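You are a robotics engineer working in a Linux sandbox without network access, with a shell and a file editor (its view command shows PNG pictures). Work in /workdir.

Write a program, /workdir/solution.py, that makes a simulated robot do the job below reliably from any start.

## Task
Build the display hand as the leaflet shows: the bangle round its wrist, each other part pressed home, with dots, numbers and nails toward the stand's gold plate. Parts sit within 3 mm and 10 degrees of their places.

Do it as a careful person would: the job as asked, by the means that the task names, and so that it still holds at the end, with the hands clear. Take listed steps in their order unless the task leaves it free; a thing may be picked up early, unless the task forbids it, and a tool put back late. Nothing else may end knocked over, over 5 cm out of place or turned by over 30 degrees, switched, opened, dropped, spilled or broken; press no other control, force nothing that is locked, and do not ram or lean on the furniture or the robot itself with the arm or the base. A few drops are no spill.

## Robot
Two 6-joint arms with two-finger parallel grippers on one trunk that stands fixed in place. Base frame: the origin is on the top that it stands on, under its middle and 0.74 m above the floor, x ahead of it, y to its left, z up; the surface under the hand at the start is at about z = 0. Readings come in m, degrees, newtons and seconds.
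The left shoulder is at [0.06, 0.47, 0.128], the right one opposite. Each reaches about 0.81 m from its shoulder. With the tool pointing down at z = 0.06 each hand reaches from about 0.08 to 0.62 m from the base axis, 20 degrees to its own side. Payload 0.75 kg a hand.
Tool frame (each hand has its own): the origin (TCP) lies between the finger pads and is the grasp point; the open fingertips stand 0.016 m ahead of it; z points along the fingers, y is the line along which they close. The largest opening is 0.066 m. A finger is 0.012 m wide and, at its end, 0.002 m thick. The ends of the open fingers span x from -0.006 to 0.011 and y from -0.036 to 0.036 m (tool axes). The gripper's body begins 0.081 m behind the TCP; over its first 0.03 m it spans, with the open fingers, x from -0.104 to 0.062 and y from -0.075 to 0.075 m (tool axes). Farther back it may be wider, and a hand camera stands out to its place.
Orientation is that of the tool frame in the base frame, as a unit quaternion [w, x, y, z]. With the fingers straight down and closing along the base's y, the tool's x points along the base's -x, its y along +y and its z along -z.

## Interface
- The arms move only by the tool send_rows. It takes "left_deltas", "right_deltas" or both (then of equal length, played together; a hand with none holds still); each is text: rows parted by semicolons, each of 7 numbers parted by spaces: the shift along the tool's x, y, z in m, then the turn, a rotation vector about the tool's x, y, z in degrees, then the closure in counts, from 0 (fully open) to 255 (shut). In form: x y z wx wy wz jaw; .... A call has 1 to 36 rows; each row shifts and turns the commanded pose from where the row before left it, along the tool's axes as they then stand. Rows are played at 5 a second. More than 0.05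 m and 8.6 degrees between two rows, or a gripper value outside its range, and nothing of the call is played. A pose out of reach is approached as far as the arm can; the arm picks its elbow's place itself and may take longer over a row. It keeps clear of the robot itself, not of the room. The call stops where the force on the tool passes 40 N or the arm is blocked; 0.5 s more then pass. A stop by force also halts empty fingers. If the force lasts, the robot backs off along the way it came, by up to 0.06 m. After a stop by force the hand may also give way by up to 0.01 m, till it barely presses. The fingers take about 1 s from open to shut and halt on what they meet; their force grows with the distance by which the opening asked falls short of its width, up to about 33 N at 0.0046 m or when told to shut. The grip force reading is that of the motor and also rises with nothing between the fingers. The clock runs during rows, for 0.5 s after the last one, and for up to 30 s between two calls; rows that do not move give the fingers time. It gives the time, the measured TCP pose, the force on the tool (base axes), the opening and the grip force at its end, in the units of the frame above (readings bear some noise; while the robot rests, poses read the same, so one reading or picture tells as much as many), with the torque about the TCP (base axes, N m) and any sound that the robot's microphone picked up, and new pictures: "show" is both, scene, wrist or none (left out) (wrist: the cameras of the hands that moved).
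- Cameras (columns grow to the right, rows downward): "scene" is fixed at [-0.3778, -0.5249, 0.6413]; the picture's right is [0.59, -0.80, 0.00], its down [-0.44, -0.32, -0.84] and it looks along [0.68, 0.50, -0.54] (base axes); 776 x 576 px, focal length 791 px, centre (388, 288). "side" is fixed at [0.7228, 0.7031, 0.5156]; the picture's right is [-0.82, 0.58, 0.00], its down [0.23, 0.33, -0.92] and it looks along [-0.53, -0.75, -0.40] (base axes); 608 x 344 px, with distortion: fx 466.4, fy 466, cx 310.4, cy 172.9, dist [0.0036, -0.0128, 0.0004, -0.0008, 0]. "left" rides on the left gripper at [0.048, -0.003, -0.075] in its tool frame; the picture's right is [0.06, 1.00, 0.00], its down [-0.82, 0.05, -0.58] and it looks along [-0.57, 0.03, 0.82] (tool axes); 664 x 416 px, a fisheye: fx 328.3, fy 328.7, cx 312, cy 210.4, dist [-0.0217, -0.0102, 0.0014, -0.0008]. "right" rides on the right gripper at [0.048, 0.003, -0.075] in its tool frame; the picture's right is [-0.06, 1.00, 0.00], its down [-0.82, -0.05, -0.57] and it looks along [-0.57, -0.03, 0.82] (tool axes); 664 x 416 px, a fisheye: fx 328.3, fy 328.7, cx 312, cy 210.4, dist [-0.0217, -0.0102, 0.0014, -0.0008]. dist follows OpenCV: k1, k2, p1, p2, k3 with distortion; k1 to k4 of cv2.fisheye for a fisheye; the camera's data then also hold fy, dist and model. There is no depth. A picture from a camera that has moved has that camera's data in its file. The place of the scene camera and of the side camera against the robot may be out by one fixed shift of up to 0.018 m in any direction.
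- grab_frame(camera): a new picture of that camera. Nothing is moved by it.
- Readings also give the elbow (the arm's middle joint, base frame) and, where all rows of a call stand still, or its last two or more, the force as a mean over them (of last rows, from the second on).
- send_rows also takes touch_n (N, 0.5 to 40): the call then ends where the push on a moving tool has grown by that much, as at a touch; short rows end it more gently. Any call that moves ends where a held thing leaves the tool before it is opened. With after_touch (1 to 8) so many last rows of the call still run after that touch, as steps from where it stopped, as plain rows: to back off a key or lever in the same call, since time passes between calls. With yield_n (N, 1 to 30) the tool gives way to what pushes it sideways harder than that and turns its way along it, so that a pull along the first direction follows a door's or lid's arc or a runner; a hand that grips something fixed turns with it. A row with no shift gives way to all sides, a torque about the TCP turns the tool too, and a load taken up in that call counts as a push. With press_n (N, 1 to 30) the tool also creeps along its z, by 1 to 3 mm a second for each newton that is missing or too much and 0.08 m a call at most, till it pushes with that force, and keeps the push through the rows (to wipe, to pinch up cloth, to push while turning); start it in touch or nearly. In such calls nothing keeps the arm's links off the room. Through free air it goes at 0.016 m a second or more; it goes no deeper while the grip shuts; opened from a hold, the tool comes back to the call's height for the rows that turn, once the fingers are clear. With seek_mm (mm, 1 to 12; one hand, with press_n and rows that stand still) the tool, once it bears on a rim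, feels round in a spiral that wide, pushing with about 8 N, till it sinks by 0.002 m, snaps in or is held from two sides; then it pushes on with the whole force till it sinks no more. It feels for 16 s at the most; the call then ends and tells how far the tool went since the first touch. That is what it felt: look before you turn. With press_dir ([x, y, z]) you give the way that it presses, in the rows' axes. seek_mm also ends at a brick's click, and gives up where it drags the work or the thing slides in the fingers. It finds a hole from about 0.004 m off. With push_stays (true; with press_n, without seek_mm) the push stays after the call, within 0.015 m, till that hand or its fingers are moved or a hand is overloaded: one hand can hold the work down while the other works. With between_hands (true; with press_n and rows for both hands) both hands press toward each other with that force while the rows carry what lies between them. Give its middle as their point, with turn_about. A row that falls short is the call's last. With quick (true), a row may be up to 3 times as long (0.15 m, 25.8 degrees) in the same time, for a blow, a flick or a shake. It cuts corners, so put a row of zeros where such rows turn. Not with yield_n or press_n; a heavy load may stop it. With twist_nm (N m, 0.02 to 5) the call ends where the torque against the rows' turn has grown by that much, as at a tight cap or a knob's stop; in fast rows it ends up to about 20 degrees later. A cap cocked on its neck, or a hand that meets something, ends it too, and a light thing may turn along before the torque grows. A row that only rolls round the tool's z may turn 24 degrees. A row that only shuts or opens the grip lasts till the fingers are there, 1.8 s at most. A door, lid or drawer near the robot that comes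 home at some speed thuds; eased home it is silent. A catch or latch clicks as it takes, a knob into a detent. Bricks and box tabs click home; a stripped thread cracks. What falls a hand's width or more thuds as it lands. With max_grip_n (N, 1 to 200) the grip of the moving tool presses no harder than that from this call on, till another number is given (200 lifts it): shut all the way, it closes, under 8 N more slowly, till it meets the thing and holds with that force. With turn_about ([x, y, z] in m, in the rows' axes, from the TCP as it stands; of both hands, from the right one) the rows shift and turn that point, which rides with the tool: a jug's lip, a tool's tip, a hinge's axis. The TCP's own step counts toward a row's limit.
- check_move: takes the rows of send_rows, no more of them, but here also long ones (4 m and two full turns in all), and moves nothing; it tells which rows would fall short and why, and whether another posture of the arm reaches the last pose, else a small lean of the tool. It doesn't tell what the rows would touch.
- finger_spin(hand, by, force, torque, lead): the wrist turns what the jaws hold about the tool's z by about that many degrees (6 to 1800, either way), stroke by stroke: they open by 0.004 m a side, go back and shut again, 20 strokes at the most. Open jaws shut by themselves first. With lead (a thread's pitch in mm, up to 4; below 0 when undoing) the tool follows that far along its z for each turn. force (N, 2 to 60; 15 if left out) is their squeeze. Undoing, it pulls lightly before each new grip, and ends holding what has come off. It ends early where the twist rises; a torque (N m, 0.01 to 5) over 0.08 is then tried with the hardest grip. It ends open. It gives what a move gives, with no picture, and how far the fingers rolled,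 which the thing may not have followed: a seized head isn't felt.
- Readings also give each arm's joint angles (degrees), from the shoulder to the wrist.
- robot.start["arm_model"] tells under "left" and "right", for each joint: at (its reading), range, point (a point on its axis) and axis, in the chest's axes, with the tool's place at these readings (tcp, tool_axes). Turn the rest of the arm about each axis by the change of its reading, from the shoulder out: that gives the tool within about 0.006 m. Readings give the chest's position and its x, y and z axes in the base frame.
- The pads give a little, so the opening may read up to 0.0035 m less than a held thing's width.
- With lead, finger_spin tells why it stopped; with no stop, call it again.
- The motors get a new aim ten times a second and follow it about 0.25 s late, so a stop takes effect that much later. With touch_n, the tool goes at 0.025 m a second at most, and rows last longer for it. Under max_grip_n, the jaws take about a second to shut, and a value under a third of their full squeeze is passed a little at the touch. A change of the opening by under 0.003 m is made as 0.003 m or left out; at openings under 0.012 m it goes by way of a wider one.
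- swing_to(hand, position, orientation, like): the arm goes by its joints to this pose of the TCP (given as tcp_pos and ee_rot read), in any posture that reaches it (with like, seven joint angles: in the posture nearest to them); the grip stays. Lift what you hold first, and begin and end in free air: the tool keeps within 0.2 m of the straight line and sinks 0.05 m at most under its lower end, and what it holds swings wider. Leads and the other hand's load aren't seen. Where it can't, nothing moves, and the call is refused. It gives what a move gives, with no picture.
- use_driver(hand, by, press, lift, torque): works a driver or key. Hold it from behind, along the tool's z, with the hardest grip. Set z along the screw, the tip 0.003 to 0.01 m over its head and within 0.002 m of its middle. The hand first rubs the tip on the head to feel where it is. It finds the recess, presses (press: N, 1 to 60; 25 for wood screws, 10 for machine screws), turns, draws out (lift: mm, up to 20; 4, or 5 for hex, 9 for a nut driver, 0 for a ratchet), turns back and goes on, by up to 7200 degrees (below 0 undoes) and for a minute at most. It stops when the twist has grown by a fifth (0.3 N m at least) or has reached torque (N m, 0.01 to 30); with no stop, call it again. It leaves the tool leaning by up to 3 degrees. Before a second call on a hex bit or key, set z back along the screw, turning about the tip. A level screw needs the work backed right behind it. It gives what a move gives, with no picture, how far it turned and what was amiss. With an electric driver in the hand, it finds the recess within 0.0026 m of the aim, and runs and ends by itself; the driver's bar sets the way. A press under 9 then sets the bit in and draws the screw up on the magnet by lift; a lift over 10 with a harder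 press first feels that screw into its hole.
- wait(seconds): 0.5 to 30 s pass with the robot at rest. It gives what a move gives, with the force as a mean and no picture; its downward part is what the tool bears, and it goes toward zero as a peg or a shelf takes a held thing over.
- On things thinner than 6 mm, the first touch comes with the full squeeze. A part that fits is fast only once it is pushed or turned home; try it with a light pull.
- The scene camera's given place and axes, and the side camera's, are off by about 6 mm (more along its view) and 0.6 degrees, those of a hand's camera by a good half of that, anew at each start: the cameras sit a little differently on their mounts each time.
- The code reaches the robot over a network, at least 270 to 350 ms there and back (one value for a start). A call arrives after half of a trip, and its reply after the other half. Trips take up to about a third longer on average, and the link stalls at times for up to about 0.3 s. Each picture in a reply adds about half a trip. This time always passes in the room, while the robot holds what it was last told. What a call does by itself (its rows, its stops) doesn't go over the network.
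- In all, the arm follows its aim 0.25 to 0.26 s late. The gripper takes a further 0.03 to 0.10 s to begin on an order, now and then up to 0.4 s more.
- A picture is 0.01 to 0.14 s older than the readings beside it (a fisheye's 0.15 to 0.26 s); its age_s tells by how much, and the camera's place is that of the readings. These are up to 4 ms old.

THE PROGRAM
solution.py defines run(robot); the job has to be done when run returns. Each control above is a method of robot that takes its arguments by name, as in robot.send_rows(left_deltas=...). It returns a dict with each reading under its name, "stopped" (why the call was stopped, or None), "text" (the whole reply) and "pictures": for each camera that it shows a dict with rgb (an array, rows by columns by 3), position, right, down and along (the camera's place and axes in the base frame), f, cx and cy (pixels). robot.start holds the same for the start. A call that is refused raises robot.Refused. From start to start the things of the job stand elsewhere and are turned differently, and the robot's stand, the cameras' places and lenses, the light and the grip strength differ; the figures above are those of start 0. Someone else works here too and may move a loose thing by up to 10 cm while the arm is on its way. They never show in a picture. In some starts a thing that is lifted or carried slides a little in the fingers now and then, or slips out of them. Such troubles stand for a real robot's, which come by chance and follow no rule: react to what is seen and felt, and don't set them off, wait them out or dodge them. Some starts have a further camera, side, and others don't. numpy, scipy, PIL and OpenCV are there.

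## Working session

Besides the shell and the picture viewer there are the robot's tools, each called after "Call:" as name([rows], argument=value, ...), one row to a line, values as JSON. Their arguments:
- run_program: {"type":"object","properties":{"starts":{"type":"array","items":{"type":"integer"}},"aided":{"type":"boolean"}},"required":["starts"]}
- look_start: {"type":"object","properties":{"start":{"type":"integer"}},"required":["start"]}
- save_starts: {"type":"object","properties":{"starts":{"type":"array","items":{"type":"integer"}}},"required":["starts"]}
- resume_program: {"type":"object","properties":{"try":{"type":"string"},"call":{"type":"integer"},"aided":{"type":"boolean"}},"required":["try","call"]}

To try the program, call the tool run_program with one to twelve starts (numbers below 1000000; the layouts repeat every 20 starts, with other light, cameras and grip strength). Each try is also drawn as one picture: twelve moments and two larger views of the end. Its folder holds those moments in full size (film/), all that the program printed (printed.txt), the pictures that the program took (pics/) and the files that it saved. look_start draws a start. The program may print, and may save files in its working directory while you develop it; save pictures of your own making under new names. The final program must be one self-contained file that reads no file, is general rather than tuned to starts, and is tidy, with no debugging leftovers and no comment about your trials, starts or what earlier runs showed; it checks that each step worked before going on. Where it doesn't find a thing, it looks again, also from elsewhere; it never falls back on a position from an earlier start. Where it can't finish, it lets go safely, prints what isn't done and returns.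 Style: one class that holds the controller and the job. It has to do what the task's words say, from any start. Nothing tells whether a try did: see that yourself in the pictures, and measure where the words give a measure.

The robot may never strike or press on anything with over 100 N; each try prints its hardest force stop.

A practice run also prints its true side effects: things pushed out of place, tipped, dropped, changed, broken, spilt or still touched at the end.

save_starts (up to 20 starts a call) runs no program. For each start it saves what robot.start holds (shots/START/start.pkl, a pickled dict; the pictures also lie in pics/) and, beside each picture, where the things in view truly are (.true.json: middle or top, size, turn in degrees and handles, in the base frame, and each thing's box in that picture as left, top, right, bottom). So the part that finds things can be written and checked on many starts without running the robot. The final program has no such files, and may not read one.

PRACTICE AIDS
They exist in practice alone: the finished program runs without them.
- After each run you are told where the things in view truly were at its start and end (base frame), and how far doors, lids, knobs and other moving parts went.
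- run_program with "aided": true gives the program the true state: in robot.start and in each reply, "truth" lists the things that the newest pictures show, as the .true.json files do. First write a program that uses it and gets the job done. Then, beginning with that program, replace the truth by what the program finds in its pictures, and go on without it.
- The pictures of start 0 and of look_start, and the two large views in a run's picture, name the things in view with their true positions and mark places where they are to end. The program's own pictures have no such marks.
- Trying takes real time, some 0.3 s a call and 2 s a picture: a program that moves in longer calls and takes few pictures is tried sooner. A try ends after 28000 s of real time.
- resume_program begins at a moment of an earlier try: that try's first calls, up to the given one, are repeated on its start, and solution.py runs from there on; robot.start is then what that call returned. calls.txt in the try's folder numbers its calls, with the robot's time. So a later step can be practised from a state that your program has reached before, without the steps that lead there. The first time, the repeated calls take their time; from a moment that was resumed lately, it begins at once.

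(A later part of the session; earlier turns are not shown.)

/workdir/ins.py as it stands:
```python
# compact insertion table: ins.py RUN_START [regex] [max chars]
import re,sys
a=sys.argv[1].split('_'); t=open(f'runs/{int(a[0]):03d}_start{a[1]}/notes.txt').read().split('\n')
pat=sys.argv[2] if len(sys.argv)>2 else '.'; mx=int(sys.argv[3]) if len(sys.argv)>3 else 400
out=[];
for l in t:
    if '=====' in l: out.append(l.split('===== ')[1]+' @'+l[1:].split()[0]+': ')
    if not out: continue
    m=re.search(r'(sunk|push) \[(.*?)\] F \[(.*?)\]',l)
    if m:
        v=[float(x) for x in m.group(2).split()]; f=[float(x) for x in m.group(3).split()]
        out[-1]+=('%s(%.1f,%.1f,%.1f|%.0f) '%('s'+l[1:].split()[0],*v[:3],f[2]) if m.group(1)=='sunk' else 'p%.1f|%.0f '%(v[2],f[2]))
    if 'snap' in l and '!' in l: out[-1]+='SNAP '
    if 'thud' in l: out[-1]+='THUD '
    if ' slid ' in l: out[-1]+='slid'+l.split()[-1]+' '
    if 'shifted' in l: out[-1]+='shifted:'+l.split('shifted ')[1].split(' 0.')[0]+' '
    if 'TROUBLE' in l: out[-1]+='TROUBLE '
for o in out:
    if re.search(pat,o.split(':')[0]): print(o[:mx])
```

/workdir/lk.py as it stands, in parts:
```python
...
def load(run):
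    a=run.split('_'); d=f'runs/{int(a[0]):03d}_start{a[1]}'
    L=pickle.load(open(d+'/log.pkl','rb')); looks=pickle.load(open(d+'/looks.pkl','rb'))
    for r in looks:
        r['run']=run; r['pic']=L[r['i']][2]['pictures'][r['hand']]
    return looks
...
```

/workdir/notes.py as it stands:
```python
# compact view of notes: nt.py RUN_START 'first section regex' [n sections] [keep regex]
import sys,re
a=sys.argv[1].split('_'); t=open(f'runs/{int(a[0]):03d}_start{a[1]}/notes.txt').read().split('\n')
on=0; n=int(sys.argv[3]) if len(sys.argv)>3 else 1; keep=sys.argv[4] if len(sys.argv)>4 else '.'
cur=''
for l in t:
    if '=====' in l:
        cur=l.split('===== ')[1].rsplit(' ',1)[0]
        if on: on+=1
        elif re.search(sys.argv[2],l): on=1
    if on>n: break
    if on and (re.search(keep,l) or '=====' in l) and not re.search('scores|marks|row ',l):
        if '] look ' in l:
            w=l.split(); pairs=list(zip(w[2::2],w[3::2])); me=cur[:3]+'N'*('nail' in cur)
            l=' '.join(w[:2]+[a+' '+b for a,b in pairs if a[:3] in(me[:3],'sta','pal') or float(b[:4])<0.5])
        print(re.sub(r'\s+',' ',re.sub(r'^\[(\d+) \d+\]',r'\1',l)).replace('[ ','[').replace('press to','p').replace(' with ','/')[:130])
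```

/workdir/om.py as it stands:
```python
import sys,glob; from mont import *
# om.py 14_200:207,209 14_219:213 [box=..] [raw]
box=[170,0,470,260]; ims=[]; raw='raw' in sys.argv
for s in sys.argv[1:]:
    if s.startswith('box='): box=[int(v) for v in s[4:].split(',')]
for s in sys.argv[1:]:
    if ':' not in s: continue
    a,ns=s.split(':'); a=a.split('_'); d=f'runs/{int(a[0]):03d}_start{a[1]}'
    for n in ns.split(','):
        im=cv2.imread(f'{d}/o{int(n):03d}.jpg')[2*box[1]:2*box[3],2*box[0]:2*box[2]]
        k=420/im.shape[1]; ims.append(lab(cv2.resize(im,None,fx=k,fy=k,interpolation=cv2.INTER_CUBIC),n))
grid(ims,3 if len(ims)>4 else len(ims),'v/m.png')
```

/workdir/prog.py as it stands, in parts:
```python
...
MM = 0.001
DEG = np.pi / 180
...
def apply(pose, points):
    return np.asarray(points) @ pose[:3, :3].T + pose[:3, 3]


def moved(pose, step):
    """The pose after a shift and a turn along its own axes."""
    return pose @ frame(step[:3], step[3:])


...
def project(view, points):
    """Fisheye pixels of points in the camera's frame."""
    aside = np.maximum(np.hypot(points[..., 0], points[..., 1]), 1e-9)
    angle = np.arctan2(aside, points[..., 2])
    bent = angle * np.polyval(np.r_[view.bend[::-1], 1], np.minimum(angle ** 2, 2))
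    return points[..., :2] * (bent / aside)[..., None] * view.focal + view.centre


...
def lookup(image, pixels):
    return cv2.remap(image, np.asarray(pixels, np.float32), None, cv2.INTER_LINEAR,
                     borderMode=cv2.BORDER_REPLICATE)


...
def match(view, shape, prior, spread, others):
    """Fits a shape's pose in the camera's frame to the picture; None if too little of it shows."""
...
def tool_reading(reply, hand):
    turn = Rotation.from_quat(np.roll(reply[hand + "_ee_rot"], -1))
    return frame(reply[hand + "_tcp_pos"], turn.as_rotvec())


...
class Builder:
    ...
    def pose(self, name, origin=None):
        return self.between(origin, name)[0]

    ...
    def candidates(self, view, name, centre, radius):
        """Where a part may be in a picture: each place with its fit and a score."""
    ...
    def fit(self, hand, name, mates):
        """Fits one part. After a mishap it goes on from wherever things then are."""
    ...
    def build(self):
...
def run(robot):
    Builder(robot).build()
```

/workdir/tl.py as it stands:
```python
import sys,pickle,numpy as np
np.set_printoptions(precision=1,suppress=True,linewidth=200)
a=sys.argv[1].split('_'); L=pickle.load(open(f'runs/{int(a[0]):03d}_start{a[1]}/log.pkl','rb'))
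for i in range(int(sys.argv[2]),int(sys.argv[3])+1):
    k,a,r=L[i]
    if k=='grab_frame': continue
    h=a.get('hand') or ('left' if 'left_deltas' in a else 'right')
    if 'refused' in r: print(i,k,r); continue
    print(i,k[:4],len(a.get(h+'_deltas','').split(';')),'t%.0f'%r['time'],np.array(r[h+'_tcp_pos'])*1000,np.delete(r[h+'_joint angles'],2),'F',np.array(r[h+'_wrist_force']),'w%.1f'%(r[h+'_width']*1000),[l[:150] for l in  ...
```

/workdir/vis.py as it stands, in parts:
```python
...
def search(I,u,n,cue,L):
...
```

View /workdir/v/m.png

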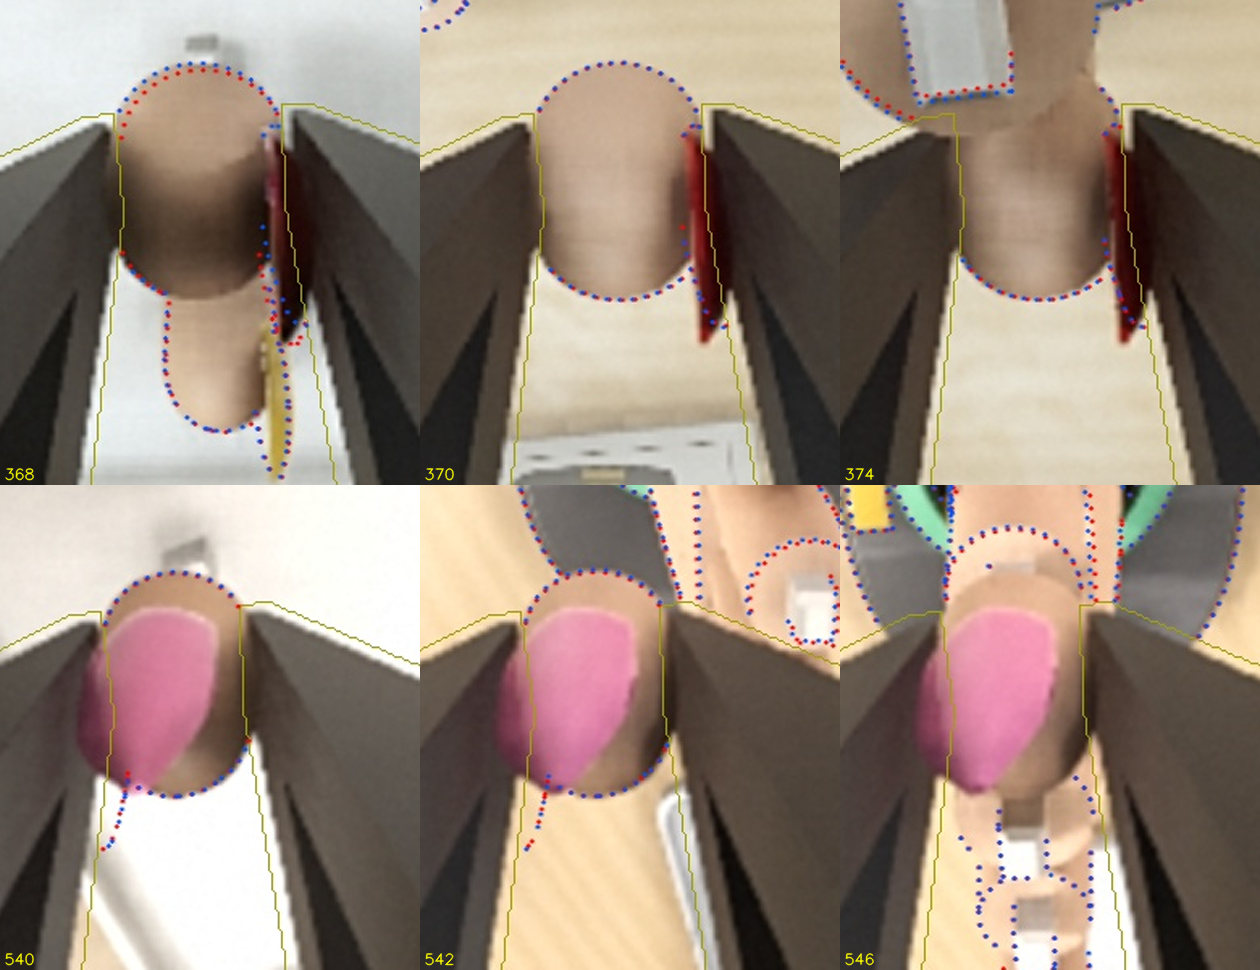

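```bash
cd /workdir && for s in 300 301 302 303 304 306 308 310 311; do echo -n "$s: "; grep -E "row .*nail" runs/015_start$s/notes.txt | awk '{printf "%s:%s ", substr($4,1,3), $NF}'; echo; python3 - <<EOF
import re,numpy as np
t=open('runs/015_start$s/notes.txt').read().split('\n'); o='   '
for i,l in enumerate(t):
    m=re.search(r'plan (\w+) nail .* z \[(.*?)\] y \[(.*?)\]',l)
    if m: y=[float(x) for x in m.group(3).split()]; cur=m.group(1)[:3]+' th%.0f'%np.degrees(np.arctan2(abs(y[0]),abs(y[1])))
    m2=re.search(r'gripped (\S+) want (\S+)',l)
    if m2 and 'cur' in dir() and cur: o+=cur+' dw%.1f | '%(float(m2.group(1))-float(m2.group(2))); cur=None
print(o)
EOF
done; python3 om.py 15_311:530 box=200,60,440,260
```

```text
300: thu:1 lit:2 rin:2 mid:1 
   thu th0 dw0.0 | 
301: thu:0 lit:2 ind:3 rin:2 mid:8 
   thu th0 dw0.2 | lit th17 dw-0.5 | ind th17 dw-0.1 | rin th29 dw-0.4 | mid th17 dw-0.4 | 
302: thu:-2 lit:1 ind:4 rin:1 mid:-2 
   thu th0 dw0.0 | lit th17 dw-0.2 | ind th17 dw-0.4 | rin th29 dw-0.6 | mid th17 dw-0.3 | mid th17 dw-0.3 | 
303: thu:-1 lit:2 ind:4 rin:0 mid:-2 
   thu th0 dw0.1 | lit th17 dw-0.3 | ind th17 dw-0.3 | rin th29 dw-0.4 | mid th17 dw0.0 | 
304: thu:4 lit:1 ind:4 rin:1 mid:-1 
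   thu th0 dw0.3 | lit th0 dw-0.2 | ind th17 dw-0.2 | rin th17 dw-0.2 | rin th17 dw-0.2 | 
306: thu:1 lit:1 ind:3 rin:1 mid:-0 
   thu th0 dw0.1 | lit th17 dw-0.6 | ind th17 dw-0.2 | rin th29 dw-0.4 | mid th17 dw-0.2 | 
308: thu:-2 lit:2 ind:4 rin:1 mid:0 
   thu th0 dw0.1 | lit th17 dw-0.6 | ind th17 dw-0.4 | rin th29 dw-0.2 | mid th17 dw-0.3 | 
310: thu:-1 lit:2 ind:4 rin:1 mid:0 
   thu th0 dw0.1 | lit th17 dw-0.4 | ind th17 dw-0.2 | rin th29 dw-0.6 | mid th29 dw-0.4 | 
311: thu:-2 lit:3 ind:-72 rin:2 mid:-0 
   thu th0 dw0.1 | lit th17 dw-0.6 | lit th0 dw-0.2 | ind th0 dw-0.9 | 
```

View /workdir/v/m.png

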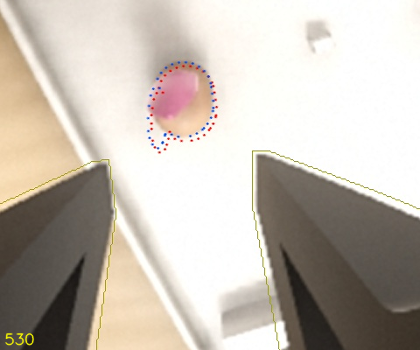

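```bash
cd /workdir && python3 notes.py 15_307 'middle 0' 1 | head -32 | cut -c1-120; python3 tl.py 15_307 308 317 | cut -c1-130
```

```text
285 ===== middle 0
285 plan middle cost 0.69 risk 0.0 0.0 spin 0.0 at [0.6 0. 61.1] z [0.1 0. -1. ] y [0. 1. 0.] q [71. 25.2 56.2 -1.1 91.4
[288] look mid 0.79/101/0.6
290 miss right jaws [2.2 0.6 -2.6] [-0.4 0.6 0.4]
291 miss right jaws [-0.1 -0. -0.4] [-0.4 0.4 0.4]
293 at [-0.7 -0.3 -0.9 -0.5 0.2 0.3] q [34.7 0.3 119.6 -7.2 60.6 115.3]
294 gripped 14.8 want 15.4 F [0.1 -0.1 1.8] [-0.6 -0.4 -0.7 -0.4 0.2 0.3]
[296] look mid 0.82/102/0.8
[299] look sta 0.92/107/0.2 pal 0.57/111/0.2 mid 0.76/92/0.8
[303] look sta 0.95/104/0.4 pal 0.60/95/0.1 mid 0.77/86/0.3
303 miss middle [-1.7 -3. -33. ] [-4.7 2. 0.2]
304 miss middle [3.7 3.1 -18.1] [-0.8 0.1 0. ]
305 miss middle [2.7 -1.6 21.1] [2.3 -1. -0.1]
306 miss middle [-0.1 0.4 21.4] [2. -0.6 -0.1]
307 miss middle [-1.1 0.4 7.8] [0.3 -0.7 -0.3]
308 miss middle [-1.1 0.3 -1.4] [0. -0.6 -0.2]
309 miss middle [0. 0.2 0.6] [0.2 -0.6 -0.3]
315 sunk [-0.2 -0.1 0.1 0.6 0.5 0.1] F [3.2 11.8 4.9]
316 push [-2. -0.7 -4.4 0.3 1. 0.2] F [3.2 8.6 1.8] w 15.6
317 push [-3.3 -1.1 -6. 0.4 1.2 0.2] F [1.4 4.2 3.2] w 15.6
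[319] look sta 0.94/141/0.3 pal 0.63/119/0.3 rin 0.45/80/0.1 mid 0.40/54/5.7
[322] look sta 0.94/129/0.1 pal 0.45/118/0.1
322 shifted middle 0.49 -> 0.61 [-0.4 -0.4 8.5 1.7 -9.1 -1.2]
[322] look mid 0.61/53/8.5
322 seated middle [-0.4 -0.3 11.4 1.7 -8.9 -1.2] False
[324] look sta 0.93/126/0.2 pal 0.69/103/0.1 mid 0.71/45/0.5
326 miss right jaws [1.5 -0.7 2.3] [0.1 0.3 -0.3]
327 miss right jaws [0.5 0.5 0.7] [0.1 0.3 -0.3]
329 at [0.6 0.2 -0.8 0.2 0.1 -0.3] q [70.3 19.9 61.6 0.1 88.3 6.2]
334 push [-0.5 -0.4 11.8 1.7 -9.2 -1.7] F [2.4 6.1 10.4] w 0.0
335 push [-0.5 -0.4 11.8 1.7 -9.2 -1.7] F [3.2 7.9 14.6] w 0.0
336 push [-0.5 -0.4 11.8 1.7 -9.2 -1.7] F [3. 9.3 16.5] w 0.0
308 send 9 t611 [229.8   5.1 222.5] [70.3 25.2 55.9  0.1 91.3  4.8] F [ 3.9 11.7  4.5] w15.6 
309 send 9 t613 [228.7   5.4 220.5] [70.4 25.2 56.3  0.1 91.   4.9] F [ 3.3 12.1  4.4] w15.6 
310 send 3 t615 [228.8   5.7 215.8] [70.4 25.2 57.1  0.1 90.3  4.9] F [ 4.6 13.4  5.1] w15.6 
311 send 3 t616 [228.9   5.7 212.6] [70.4 25.1 57.9  0.1 89.6  4.9] F [ 5.  12.7  3.8] w15.6 
312 send 3 t618 [228.8   5.2 209.9] [70.4 25.  58.6  0.1 89.1  4.9] F [ 5.5 12.1  3.2] w15.6 
313 send 3 t619 [228.7   4.7 206.9] [70.4 24.8 59.6  0.1 88.3  4.9] F [ 3.2 12.   3.6] w15.6 
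314 send 3 t620 [228.8   4.8 206.6] [70.4 24.8 59.6  0.1 88.2  4.9] F [ 4.4 12.5  4.6] w15.6 
315 send 3 t622 [228.8   5.4 205.1] [70.4 24.8 59.9  0.1 88.   4.9] F [ 3.2 11.8  4.9] w15.6 
316 send 3 t623 [228.5   4.  200.6] [70.4 24.8 60.7  0.  87.6  4.9] F [3.2 8.6 1.8] w15.6 
317 send 3 t625 [228.5   2.9 198.9] [70.4 24.7 61.2  0.  87.5  4.9] F [1.4 4.2 3.2] w15.6 
```

```bash
cd /workdir && python3 notes.py 15_309 'bangle 0' 3 'plan|look|TROUBLE|!|vant|shifted|gripped' | head -40 | cut -c1-125
```

```text
46 ===== bangle 0
46 plan bangle cost 0.46 risk 0.0 0.0 spin 3.1 at [-0.6 38.3 20.1] z [-0.1 -0.3 -0.9] y [-0. -0.9 0.3] q [74.4 31.6 71.5 -23.
[48] look ban 0.01/270/0.4
48 TROUBLE bangle the bangle is not where it was
48 ===== bangle 1
50 vantage left [284.5 363.1 0. ] 0.34 22 -18 0
[51] look sta 0.98/56/0.5
[51] look ban 0.96/145/0.0
52 vantage left [246.5 491.1 24.5] 0.22 42 21 40
[53] look ban 0.95/164/0.0
53 plan bangle cost 1.15 risk 0.1 0.0 spin 2.1 at [-2. 38.3 20. ] z [-0. -0.3 -0.9] y [-0. -0.9 0.3] q [73.5 36.1 63.4 -20.6 
[55] look ban 0.91/269/2.1
66 gripped 7.4 want 8.7 F [-0.5 1. 4. ] [0.1 -0.4 0.4 -0.4 0.1 -0.1]
[68] look ban 0.89/268/14.9
[70] look sta 0.88/192/1.2 ban 0.73/267/0.6
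[74] look sta 0.93/125/0.3 ban 0.80/265/0.3
[98] look sta 0.98/124/0.3 ban 0.72/207/1.6
[101] look sta 0.97/225/0.6 ban 0.81/230/0.9
[112] look sta 0.95/230/0.2 ban 0.88/252/1.4
112 ===== palm 0
114 vantage left [270. 250. 0.] 0.34 22 -35 0
116 vantage left [400. 250. 0.] 0.34 22 -27 0
[117] look sta 0.89/143/0.8
118 vantage left [335. 362.6 0. ] 0.34 22 -16 0
[119] look sta 0.91/92/0.2
120 vantage left [205. 362.6 0. ] 0.34 22 -24 0
122 vantage left [140. 250. 0.] 0.34 22 -51 0
[123] look sta 0.89/92/0.4
124 vantage left [205. 137.4 0. ] 0.34 22 -54 0
[125] look sta 0.80/137/0.5
126 vantage left [335. 137.4 0. ] 0.34 22 -42 0
[127] look sta 0.93/138/0.2
127 TROUBLE palm the palm is nowhere to be seen
```

```bash
cd /workdir && python3 tl.py 15_307 295 307 | cut -c1-130; python3 om.py 15_307:299,303,319,322 box=190,20,450,300; python3 notes.py 15_309 'wrist 0' 1 'look|vant|scores' | head -12 | cut -c1-125; grep scores runs/015_start309/notes.txt | head -8
```

```text
295 send 5 t578 [ 333.2 -308.4  101.6] [ 34.6  -2.3 118.   -7.   64.7 115.2] F [ 0.6 -0.1 -4.9] w14.8 
297 send 36 t587 [253.7 -27.9 300.7] [ 66.4  26.   38.8   0.  107.7   1.3] F [ -5.1 -10.2  -8.7] w14.8 
298 send 4 t589 [229.9   8.5 287.3] [ 70.7  34.1  27.7  -0.7 110.7   5.6] F [ -4.5 -12.6  -8. ] w14.8 
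300 send 4 t591 [229.1   8.4 287.7] [ 70.7  32.6  30.4  -0.6 108.8   5.7] F [ 5.5 14.3  7.6] w14.8 
301 send 10 t594 [228.2   4.1 254.8] [70.8 21.4 56.3 -0.7 89.3  5.7] F [ 0.7  4.6 24.2] w14.8 
302 send 9 t597 [227.5   3.3 254.6] [70.8 21.2 56.7 -0.8 89.2  5.7] F [ 1.9  2.4 22.7] w14.8 
304 send 9 t600 [224.2   1.4 239.3] [70.9 23.5 55.4 -0.3 92.3  5.6] F [-2.9 -7.2 32.1] w15.6 
305 send 9 t603 [226.3   9.4 199.7] [71.  27.2 56.9 -0.3 90.5  5.6] F [ 0.6  4.3 17.2] w15.6 
306 send 9 t605 [228.7   7.2 199.4] [70.8 26.6 57.9 -0.6 89.8  5.3] F [ 3.2 10.9  6.6] w15.6 
307 send 9 t608 [229.9   5.4 213.2] [70.3 25.2 57.6  0.1 89.8  4.8] F [ 3.4 10.7  4.2] w15.6 
2 ===== wrist 0
4 vantage left [230. 0. 0.] 0.34 22 -60 0
[5] look sta 0.78/182/0.2
6 vantage left [288.3 50. 20.1] 0.22 42 -61 0
[7] look sta 0.88/224/0.0
8 vantage left [270. 250. 0.] 0.34 22 -35 0
[9] look sta 0.93/69/7.1
[9] look wri 0.91/102/0.0
10 vantage left [264.8 264.1 24. ] 0.22 42 15 0
[11] look sta 0.92/122/2.7
[11] look wri 0.90/132/0.0
12 vantage left [281.1 362.8 24.3] 0.22 42 17 0
[5 8]   scores ['sta'] [[68]]
[7 14]   scores ['sta'] [[70]]
[9 18]   scores ['wri', 'ban', 'pal'] [[90, 41], [0, 94], [0, 0]]
[11 27]   scores ['wri'] [[90]]
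[13 30]   scores ['ban'] [[95]]
[51 105]   scores ['ban', 'pal'] [[96], [0]]
[53 112]   scores ['ban'] [[94]]
[115 245]   scores ['pal'] [[]]
```

View /workdir/v/m.png

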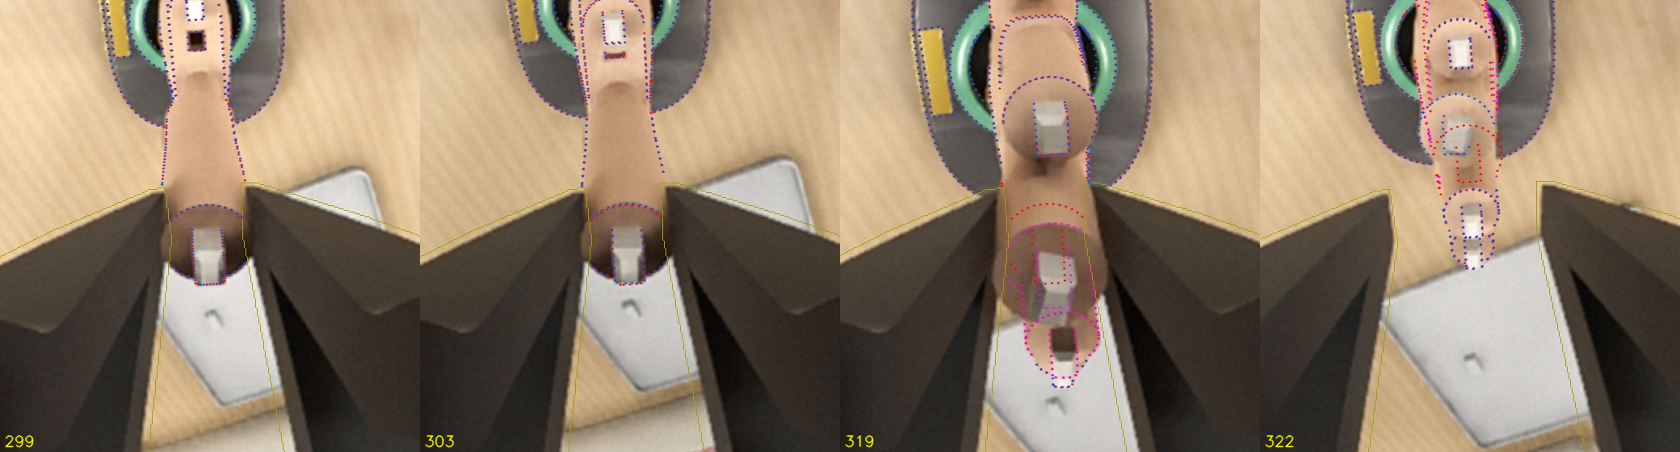

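```bash
cd /workdir && python3 om.py 15_309:9,51,53,55,68,119 box=0,0,664,416
```

```text
(no output)
```

View /workdir/v/m.png

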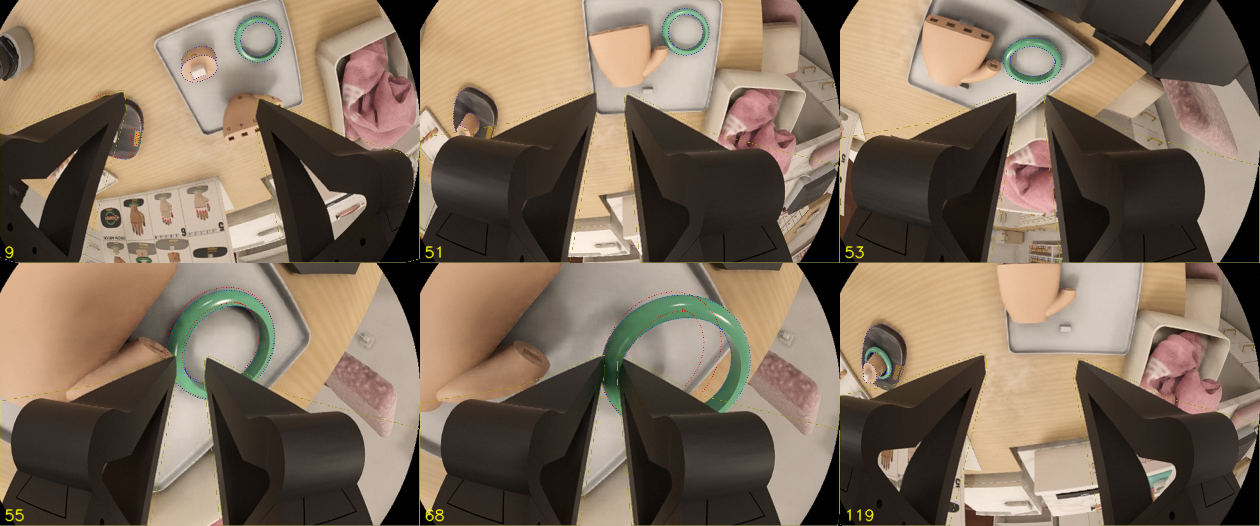

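```bash
cd /workdir && python3 tl.py 15_309 44 50 | cut -c1-130; python3 - <<'EOF'
from dbg import *
L=pickle.load(open('runs/015_start309/log.pkl','rb'))
T=tool_reading(L[45][2],'left') if 'left_tcp_pos' in L[45][2] else tool_reading(L[44][2],'left')
o=[]
for i in (47,):
    for row in L[i][1]['left_deltas'].split(';'):
        v=np.array(row.split(),float); T=moved(T,v[:6]*[1,1,1,DEG,DEG,DEG]); o.append(T[:3,3]/MM)
print(np.array(o[::3]).round().astype(int).tolist())
EOF
grep -h "shifted stand" runs/015_start3*/notes.txt | cut -c1-100 | head -8; python3 - <<'EOF'
import re
t=open('/workdir/runs/015_start300/notes.txt').read().split('\n')
print([(m.group(1),m.group(2)) for l in t for m in [re.match(r'\[(\d+)\] look sta \S+/\d+/(\S+)',l)] if m and float(m.group(2))>1.8])
import glob,numpy as np
first=[]
for f in sorted(glob.glob('/workdir/runs/015_*/notes.txt')):
    t=open(f).read().split('\n')
    for i,l in enumerate(t):
        if 'miss ' in l and 'look' in t[i-1] and 'jaws' not in l and ('sunk' not in ''.join(t[i-4:i]) and 'push' not in ''.join(t[i-4:i])):
            v=[float(x) for x in re.search(r'miss [a-z ]+\[(.*?)\]',l).group(1).split()]; first.append((np.hypot(*v[:2]),abs(v[2])))
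print(len(first),np.percentile(first,[50,75,90,97,100],axis=0).T.round(1).tolist())
EOF
```

```text
44 send 1 t86 [294.2  48.3  76.4] [61.8 29.2 77.3 -2.3 74.6 15.7] F [-2.   2.7 -0.7] w21.8 
45 send 6 t89 [294.9  48.  100.7] [61.8 28.8 73.1 -2.3 80.2 15.7] F [-0.4 -0.6 -3.8] w21.8 
47 send 35 t98 [317.8 368.7  52.4] [ 21.3   9.8 116.1   0.2  76.3 112.9] F [ 6.8 -4.2 -0.3] w15.0 
49 send 2 t99 [317.1 369.5  53.4] [ 21.2   9.7 116.1   0.1  76.7 113.2] F [ 2.5 -0.5 -3.9] w14.8 
50 send 25 t105 [209.8 394.4 247.9] [ 30.9 -38.3 119.3  -3.5  96.1  16.2] F [ 1.9 -1.8  0.2] w14.0 
[[304, 59, 93], [349, 115, 111], [354, 129, 107], [361, 163, 98], [364, 191, 91], [365, 221, 83], [363, 253, 76], [357, 284, 69], [349, 312, 63], [339, 335, 58], [325, 363, 52], [317, 375, 49]]
[496 1012]   shifted stand 0.45 -> 0.67 [-6.6 -1.6 -0.1  0.  -0.  -1.8]
[553 1129]   shifted stand 0.55 -> 0.79 [-4.7  1.7 -0.2 -0.  -0.1 -0.8]
[588 1201]   shifted stand 0.29 -> 0.73 [-13.2   0.1   0.6   0.2   0.2   0.5]
[799 1644]   shifted stand 0.02 -> 0.71 [-9.8 -0.3 -0.1 -0.   0.  -1. ]
[('9', '7.8'), ('11', '4.3'), ('98', '1.9'), ('161', '45.5'), ('163', '1.9'), ('444', '3.3'), ('496', '6.8'), ('522', '4.2'), ('540', '2.6'), ('553', '5.0'), ('588', '13.2'), ('653', '2.4'), ('740', '2.2'), ('769', '2.3'), ('799', '9.8'), ('858', '2.2')]
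146 [[1.9, 2.9, 4.1, 5.8, 11.6], [2.1, 3.9, 5.2, 6.9, 33.0]]
```

```bash
cd /workdir && python3 notes.py 15_304 'ring nail 0' 2 'plan|TROUBLE|seated|gripped|slid|shifted' | cut -c1-125; python3 notes.py 15_305 'bangle 0' 2 'plan|TROUBLE|seated|gripped|slid|shifted|!|ban ' | cut -c1-125;  grep scores runs/015_start305/notes.txt | sed -n '5,12p'; python3 tl.py 15_305 62 70 | cut -c1-150
```

```text
412 ===== ring nail 0
412 plan ring nail cost 1.74 risk 0.0 0.0 spin 0.0 at [-0.7 0.2 23.1] z [0.2 -0.1 -1. ] y [0.3 1. 0. ] q [65.1 34.1 39.8 1.5 
422 gripped 14.1 want 14.3 F [-0.5 -0.4 3.4] [0.1 0. -0.4 0. 0.1 -0.1]
452 slid ring nail 3.8
455 seated ring nail [-0.5 -0. -0.6 -0.4 -2.5 -0.5] False
455 TROUBLE ring nail it has not snapped home
455 ===== ring nail 1
456 plan ring nail cost 1.70 risk 0.0 0.0 spin 0.0 at [-0.7 0.2 23.1] z [0.2 -0.1 -1. ] y [0.3 1. 0. ] q [65.1 33.9 40. 1.6 9
466 gripped 14.1 want 14.3 F [4.4 9.9 3.2] [0. 0.3 -0.5 0.1 -0.2 -0.1]
468 shifted ring nail 0.56 -> 0.83 [2.4 -0.8 1.1 -3.5 -8.9 0.2]
468 TROUBLE ring nail a place is out of reach
52 ===== bangle 0
52 plan bangle cost 0.64 risk 0.0 0.0 spin 1.6 at [-0.6 38.3 20.1] z [-0.1 -0.3 -0.9] y [-0. -0.9 0.3] q [77.7 20.4 89.3 -19.
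[54] look ban 0.91/291/0.5 pal 0.81/65/0.2
60 gripped 7.2 want 8.7 F [0.6 -1. 2.5] [0.1 -0.4 -1.3 -0.1 -0.1 -0.1]
[62] look ban 0.91/274/14.4 pal 0.77/28/0.2
63 TROUBLE bangle it slipped out of the jaws
63 ===== bangle 1
[68] look ban 0.80/144/0.1
[83] look ban 0.75/148/0.0
[98] look ban 0.78/103/0.0
[111] look ban 0.81/137/0.0
124 TROUBLE bangle the bangle is nowhere to be seen
[13 30]   scores ['ban'] [[92]]
[15 33]   scores ['pal'] [[81]]
[68 136]   scores ['ban'] [[79]]
[70 141]   scores ['ban'] [[49]]
[72 145]   scores ['ban'] [[51]]
[74 150]   scores ['ban'] [[52]]
[76 159]   scores ['ban'] [[53]]
[79 170]   scores ['ban'] [[53]]
63 send 27 t129 [279.3 192.2  81. ] [ 60.5   9.3 109.1 -16.8  68.9  37.2] F [0.2 1.  0. ] w0.0 ['stopped in row 11 (left hand): the held thing left th
64 send 1 t130 [279.4 192.3  81. ] [ 60.5   9.3 109.1 -16.8  68.9  37.2] F [0.7 0.7 0.2] w8.1 
65 send 5 t132 [279.4 191.3 113.7] [ 60.4   6.1 106.4 -16.1  73.5  35.7] F [ 0.1 -0.6 -4. ] w8.1 
66 swin 1 t133 [279.6 191.4 113.8] [ 60.4   6.1 106.4 -16.2  73.5  35.7] F [ 2.5 -3.6  1.5] w8.1 
67 send 9 t136 [236.8 272.3 251.4] [ 49.5 -20.3 106.4  -1.7  89.9  10.5] F [ 0.4 -1.  -2.8] w8.1 
69 send 17 t141 [217.4 232.3 151.8] [ 74.2 -13.3 123.1 -27.1  72.1  94.2] F [ 0.4 -0.6  2.8] w8.1 
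```

```bash
cd /workdir && python3 om.py 15_305:62,68,70 15_304:455,458,468 box=140,0,500,300; python3 - <<'EOF'
import pickle
L=pickle.load(open('/workdir/runs/015_start305/log.pkl','rb')); print([l for l in L[63][2]['text'].split('\n') if 'stopped' in l], L[63][2].get('heard'))
EOF
grep -h "look.* ban " runs/015_start3*/notes.txt | grep -E "ban [0-9.]+/2[0-9][0-9]/([4-9]|[1-9][0-9])\." | cut -c1-70
```

```text
['stopped in row 11 (left hand): the held thing left the tool; the commanded pose is now the measured one'] None
[67] look ban 0.80/266/13.4
[73] look ban 0.86/277/13.2
[106] look sta 0.95/202/0.1 wri 0.80/166/0.1 ban 0.75/202/4.0
[64] look ban 0.80/264/12.2
[72] look ban 0.89/256/14.2
[64] look ban 0.87/261/13.9 pal 0.76/17/0.1
[62] look ban 0.91/274/14.4 pal 0.77/28/0.2
[396] look ban 0.81/295/4.2 pal 0.94/54/1.0
[64] look ban 0.93/264/13.7
[63] look ban 0.89/240/14.5 pal 0.92/48/0.2
[84] look ban 0.91/253/14.0
[68] look ban 0.89/268/14.9
[69] look ban 0.87/269/12.7
[68] look ban 0.91/258/13.8
```

View /workdir/v/m.png

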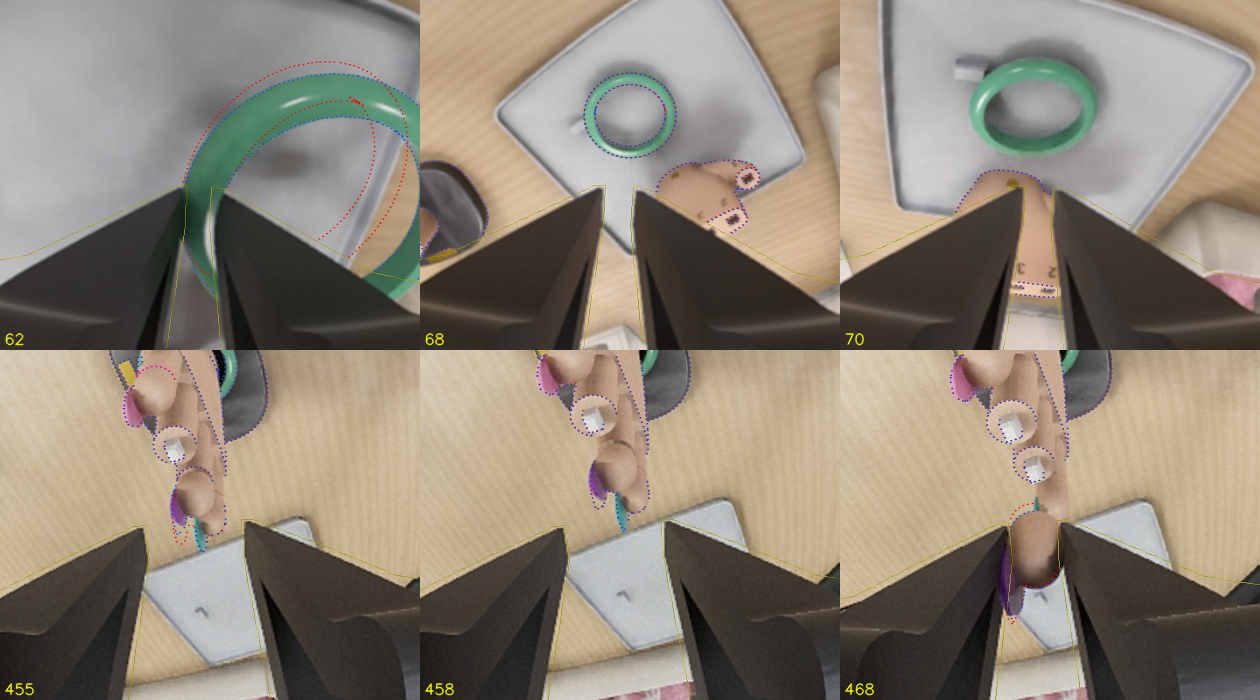

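```bash
cd /workdir && for s in 301 302 303 304 306 308 310 311; do python3 ins.py 15_$s 'nail 0' 150 | sed -E "s/ nail 0 @[0-9]+//; s/s[0-9]+\(/(/g; s/^/$s /" ; done | cut -c1-140
```

```text
301 thumb: (-0.4,0.2,4.5|10) SNAP p1.3|12 
301 little: shifted:middle nail (0.0,0.0,6.2|10) p6.0|10 p4.4|12 SNAP p0.3|10 
301 index: (0.1,0.2,6.8|7) p6.5|-5 (-0.5,0.3,5.7|9) p4.5|-0 p4.2|3 p2.5|12 p1.9|16 SNAP p0.3|17 
301 ring: (-0.1,-0.1,5.9|7) p4.3|5 p4.3|6 SNAP p0.3|7 
301 middle: (0.1,0.5,6.6|8) p6.1|8 p5.9|7 p5.9|10 p5.7|13 p5.6|25 p2.6|25 SNAP p-2.6|22 
302 thumb: shifted:middle nail (0.1,0.4,3.7|13) SNAP p0.1|15 
302 little: (0.3,0.5,6.5|8) p6.2|8 p4.8|10 SNAP p0.8|6 
302 index: (0.7,0.3,5.1|13) p4.2|16 p2.4|14 SNAP p0.1|16 
302 ring: shifted:ring nail shifted:bangle (0.1,0.1,5.8|9) p4.7|7 p4.7|7 p1.1|10 SNAP p-0.2|17 
302 middle: shifted:middle nail shifted:middle nail (-0.4,-0.0,10.8|13) p9.3|15 (-0.7,0.3,9.3|15) p9.0|14 shifted:middle nail (-0.
303 thumb: SNAP (-0.4,0.1,-0.6|7) p-0.6|7 
303 little: shifted:bangle shifted:little nail (1.4,0.8,11.7|15) (-0.5,0.4,7.3|15) p5.5|8 p5.2|16 SNAP p3.5|14 
303 index: (-0.6,0.2,0.8|9) SNAP p-0.6|14 
303 ring: (0.3,0.4,0.9|6) SNAP p-0.7|9 
303 middle: shifted:middle nail SNAP (-0.9,0.4,6.0|13) p6.0|13 
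304 thumb: (-0.7,-0.2,6.2|8) p5.6|2 p4.6|10 SNAP p0.3|8 
304 little: (0.1,0.4,5.6|5) p3.8|4 p2.2|7 SNAP p0.9|9 
304 index: (-0.5,0.3,4.9|10) p3.5|11 p0.8|10 SNAP p-0.7|9 
304 ring: (-0.4,0.2,6.0|6) p5.4|1 p5.3|4 p3.7|7 p3.2|20 p2.6|16 p1.7|23 p0.4|27 slid3.8 TROUBLE 
306 thumb: (0.2,0.4,6.2|7) p5.5|7 p4.7|8 p4.3|8 SNAP p-0.2|13 
306 little: (-0.1,0.3,5.3|7) p4.8|6 p4.3|9 SNAP p0.4|12 
306 index: (-0.1,0.4,5.6|10) p4.5|9 p4.2|8 p3.0|18 p1.3|20 p0.1|18 p-2.8|22 SNAP p-9.7|22 
306 ring: (-0.2,0.6,5.5|11) p5.0|8 p3.5|17 SNAP p0.5|12 
306 middle: SNAP (0.1,0.1,0.6|8) p0.6|8 
308 thumb: SNAP (0.7,0.4,1.9|8) p1.9|8 
308 little: (0.4,0.3,5.7|7) p4.3|6 SNAP p0.6|6 
308 index: SNAP (0.5,0.1,0.3|8) p0.3|8 
308 ring: (0.1,0.2,6.3|7) p5.4|5 p1.9|9 SNAP p0.1|8 
308 middle: SNAP (0.3,-0.0,1.6|10) p1.6|10 
310 thumb: SNAP (-0.7,0.5,1.6|10) p1.6|10 
310 little: (0.0,0.1,6.9|7) p6.3|8 (-0.2,-0.2,6.3|9) p6.1|5 p3.9|15 p2.9|11 p2.8|15 p2.4|25 p-0.1|22 SNAP p-7.6|21 
310 index: (-0.5,-0.2,6.9|9) p5.5|9 p5.3|11 p4.7|10 SNAP p1.0|19 
310 ring: (0.6,0.7,5.1|8) p3.6|2 SNAP p0.0|12 
310 middle: (0.1,0.1,7.0|7) p6.1|11 p4.8|11 p4.5|10 p4.1|16 p3.8|20 p1.6|21 SNAP p-8.4|20 
311 thumb: SNAP (0.5,0.1,0.6|11) p0.6|11 
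311 little: (-0.4,0.3,5.2|9) p4.3|10 p3.7|6 p3.3|16 p2.9|18 p1.7|24 p-5.4|20 slid10.0 TROUBLE 
311 index: (-0.4,0.0,6.6|8) p6.5|11 (0.1,0.1,6.4|10) p6.5|8 (-0.9,0.0,6.6|9) p6.4|9 (0.2,0.5,6.5|15) p6.3|17 (0.4,0.3,6.4|
```

```bash
cd /workdir && for s in 300 301 302 303 304 306 307 308 310 311; do python3 ins.py 15_$s '^(thumb|little|index|ring|middle|palm) 0' 400 | sed -E "s/ 0 @[0-9]+//; s/s[0-9]+\([-0-9.]+,[-0-9.]+,/(/g; s/p[-0-9.]+\|[-0-9]+ (p[-0-9.]+\|[-0-9]+ )+(p[-0-9.]+\|[-0-9]+ SNAP)/.. \2/g; s/SNAP p[-0-9.]+\|/S/g; s/^(...)[a-z]*/\1/" | tr '\n' ' ' | sed "s/^/$s /"; echo; done | cut -c1-420
```

```text
300 pal: (1.1|4) .. p1.3|13 S18  thu: (1.8|14) S13  lit: (2.0|9) .. p1.9|17 S21  ind: (1.7|8) p1.7|11 p1.7|13 S20  rin: (1.7|9) p1.6|10 p1.5|14 S17  mid: (1.7|7) .. p1.5|18 S20  
301 pal: (2.3|7) .. p1.5|19 S19  thu: (2.7|14) p2.6|18 S22  lit: (2.4|8) p2.6|8 p2.5|14 S12  ind: (2.4|8) .. p2.3|16 S15  rin: (11.4|10) (2.4|9) .. p2.1|18 S16  mid: (2.3|8) p2.1|11 p1.9|10 S14  
302 pal: (1.1|9) p1.0|10 S17  thu: (1.5|9) p1.4|10 p1.3|13 S16  lit: (2.1|8) p2.1|8 p1.8|11 S17  ind: (1.4|5) .. p0.6|14 S18  rin: (1.7|7) p1.8|9 p1.7|12 S12  mid: (1.3|7) .. p1.1|17 S18  
303 pal: (1.6|11) p1.6|12 p1.5|12 S19  thu: (1.4|14) p1.3|17 S19 shifted:bangle  lit: shifted:bangle (1.8|7) p1.7|6 p1.6|11 S14  ind: shifted:bangle (1.5|9) .. p1.1|13 S18  rin: (1.2|8) .. p1.1|12 S18  mid: (0.8|4) .. p0.5|21 S25  
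304 pal: (1.0|3) .. p0.5|11 S18  thu: (2.2|7) .. p1.8|14 S19  lit: (9.5|10) p4.2|2 p2.4|6 S9  ind: (2.2|8) .. p1.7|14 S18  rin: (2.1|5) .. p1.1|15 S16  mid: (2.1|6) .. p0.9|16 S18  
306 pal: (17.6|5) p17.6|6 (17.3|10) (17.8|5) p17.6|8 (17.8|10) (17.9|6) p17.9|9 (17.2|12) (3.0|6) .. p2.1|13 S20  thu: (1.4|6) .. p1.2|10 S14  lit: (2.0|7) .. p1.7|16 S20  ind: (2.0|6) .. p2.0|13 S13  rin: (1.6|6) .. p1.4|10 S14  mid: (1.7|7) .. p1.6|16 S21  
307 pal: (1.1|5) .. p0.9|18 S18  thu: (2.5|14) .. p2.2|22 S26  lit: (1.9|8) .. p1.8|18 S24  ind: shifted:bangle (1.9|7) .. p1.8|17 S17  rin: (1.6|8) p1.6|6 p1.6|8 S9  mid: (0.1|5) p-4.4|2 p-6.0|3 shifted:middle p11.8|10 p11.8|15 p11.8|16 p11.8|21 p11.8|29 p11.8|34 p11.8|2 THUD TROUBLE  
308 pal: (1.5|5) .. p0.9|14 S18  thu: (1.8|14) S17  lit: shifted:middle (2.4|11) p2.3|11 S14  ind: (2.2|8) .. p1.9|14 S17  rin: (2.3|11) p2.3|12 p2.2|12 S20  mid: TROUBLE  
310 pal: (2.3|7) .. p1.3|10 S17  thu: (2.6|8) p2.5|12 p2.7|16 S14  lit: (2.8|7) .. p2.6|16 S17  ind: (2.2|6) .. p1.8|18 S20  rin: (2.2|7) p2.4|0 p2.1|13 S10  mid: (2.4|9) .. p2.3|17 S22  
311 pal: (0.7|3) p0.7|-3 p0.6|6 p0.4|2 p0.3|14 p0.4|16 p0.4|16 p0.3|28 p0.7|5 p0.7|9 p0.7|10 p0.7|14 p0.7|23 p0.7|29 p0.7|31 TROUBLE  thu: (1.7|14) p1.5|14 p1.4|18 S24  lit: (1.8|7) .. p1.6|12 S14  ind: (1.8|8) .. p1.5|16 S22  rin: (1.5|7) .. p1.4|14 S17  mid: (1.2|8) .. p0.8|16 S27  
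```

```bash
cd /workdir && cp prog.py prog015.py && cat > rp.py <<'EOF'
# rebuilds the program's state at a call of a logged try: b=state('15_305',70,prog_module)
import sys,pickle,io,contextlib
from dbg import *
class Stop(BaseException): pass
def state(run,upto,cls=Dbg,hook=None):
    a=run.split('_'); L=pickle.load(open(f'runs/{int(a[0]):03d}_start{a[1]}/log.pkl','rb'))
    class Rp:
        class Refused(Exception): pass
        start=L[0][2]; i=0
        def __getattr__(s,k):
            def f(**a):
                s.i+=1
                if s.i>upto: raise Stop
                assert L[s.i][0]==k,(s.i,k,L[s.i][0]); return L[s.i][2]
            return f
    b=cls(Rp(),save=False,out=io.StringIO())
    with contextlib.redirect_stdout(io.StringIO()):
        try: b.build()
        except Stop: pass
    return b,L
EOF
cat > t27.py <<'EOF'
from rp import *
b,L=state('15_305',70); v=b.arms['left'].view; cam=b.pose(v.camera); P=b.parts['bangle']
print('palm',b.pose('palm')[:3,3]/MM,'stand',b.pose('stand')[:3,3]/MM,'bias',b.arms['left'].bias/DEG)
for o in b.candidates(v,'bangle',np.array([.28,.25,0]),.11):
    print(o.pose[:3,3]/MM,'q %.2f'%o.fit.quality,'score %.2f'%o.score,(cam@o.fit.pose)[:3,3]/MM)
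    px=project(v,apply(o.fit.pose,P.spots)); print(lookup(v.tones,px[None])[0].round(2).tolist())
EOF
python3 t27.py
```

```text
palm [374.4 249.    3.4] stand [253.   -3.1  -0.1] bias [ 0.1  0.1  0.2  0.7 -0.9  2.6]
[292.3 244.8   4. ] q 0.51 score 0.51 [292.3 244.8   1.4]
[[135.02000427246094, -0.1899999976158142, -0.5699999928474426], [129.1199951171875, -0.2199999988079071, -0.6200000047683716], [122.41999816894531, -0.1899999976158142, -0.5899999737739563], [134.0800018310547, -0.2199999988079071, -0.6200000047683716], [207.4199981689453, -0.05999999865889549, -0.20000000298023224], [84.80000305175781, -0.15000000596046448, -0.5199999809265137], [97.01000213623047, -0.20999999344348907, -0.6399999856948853], [107.41000366210938, -0.1899999976158142, -0.6100000143051147]]
```

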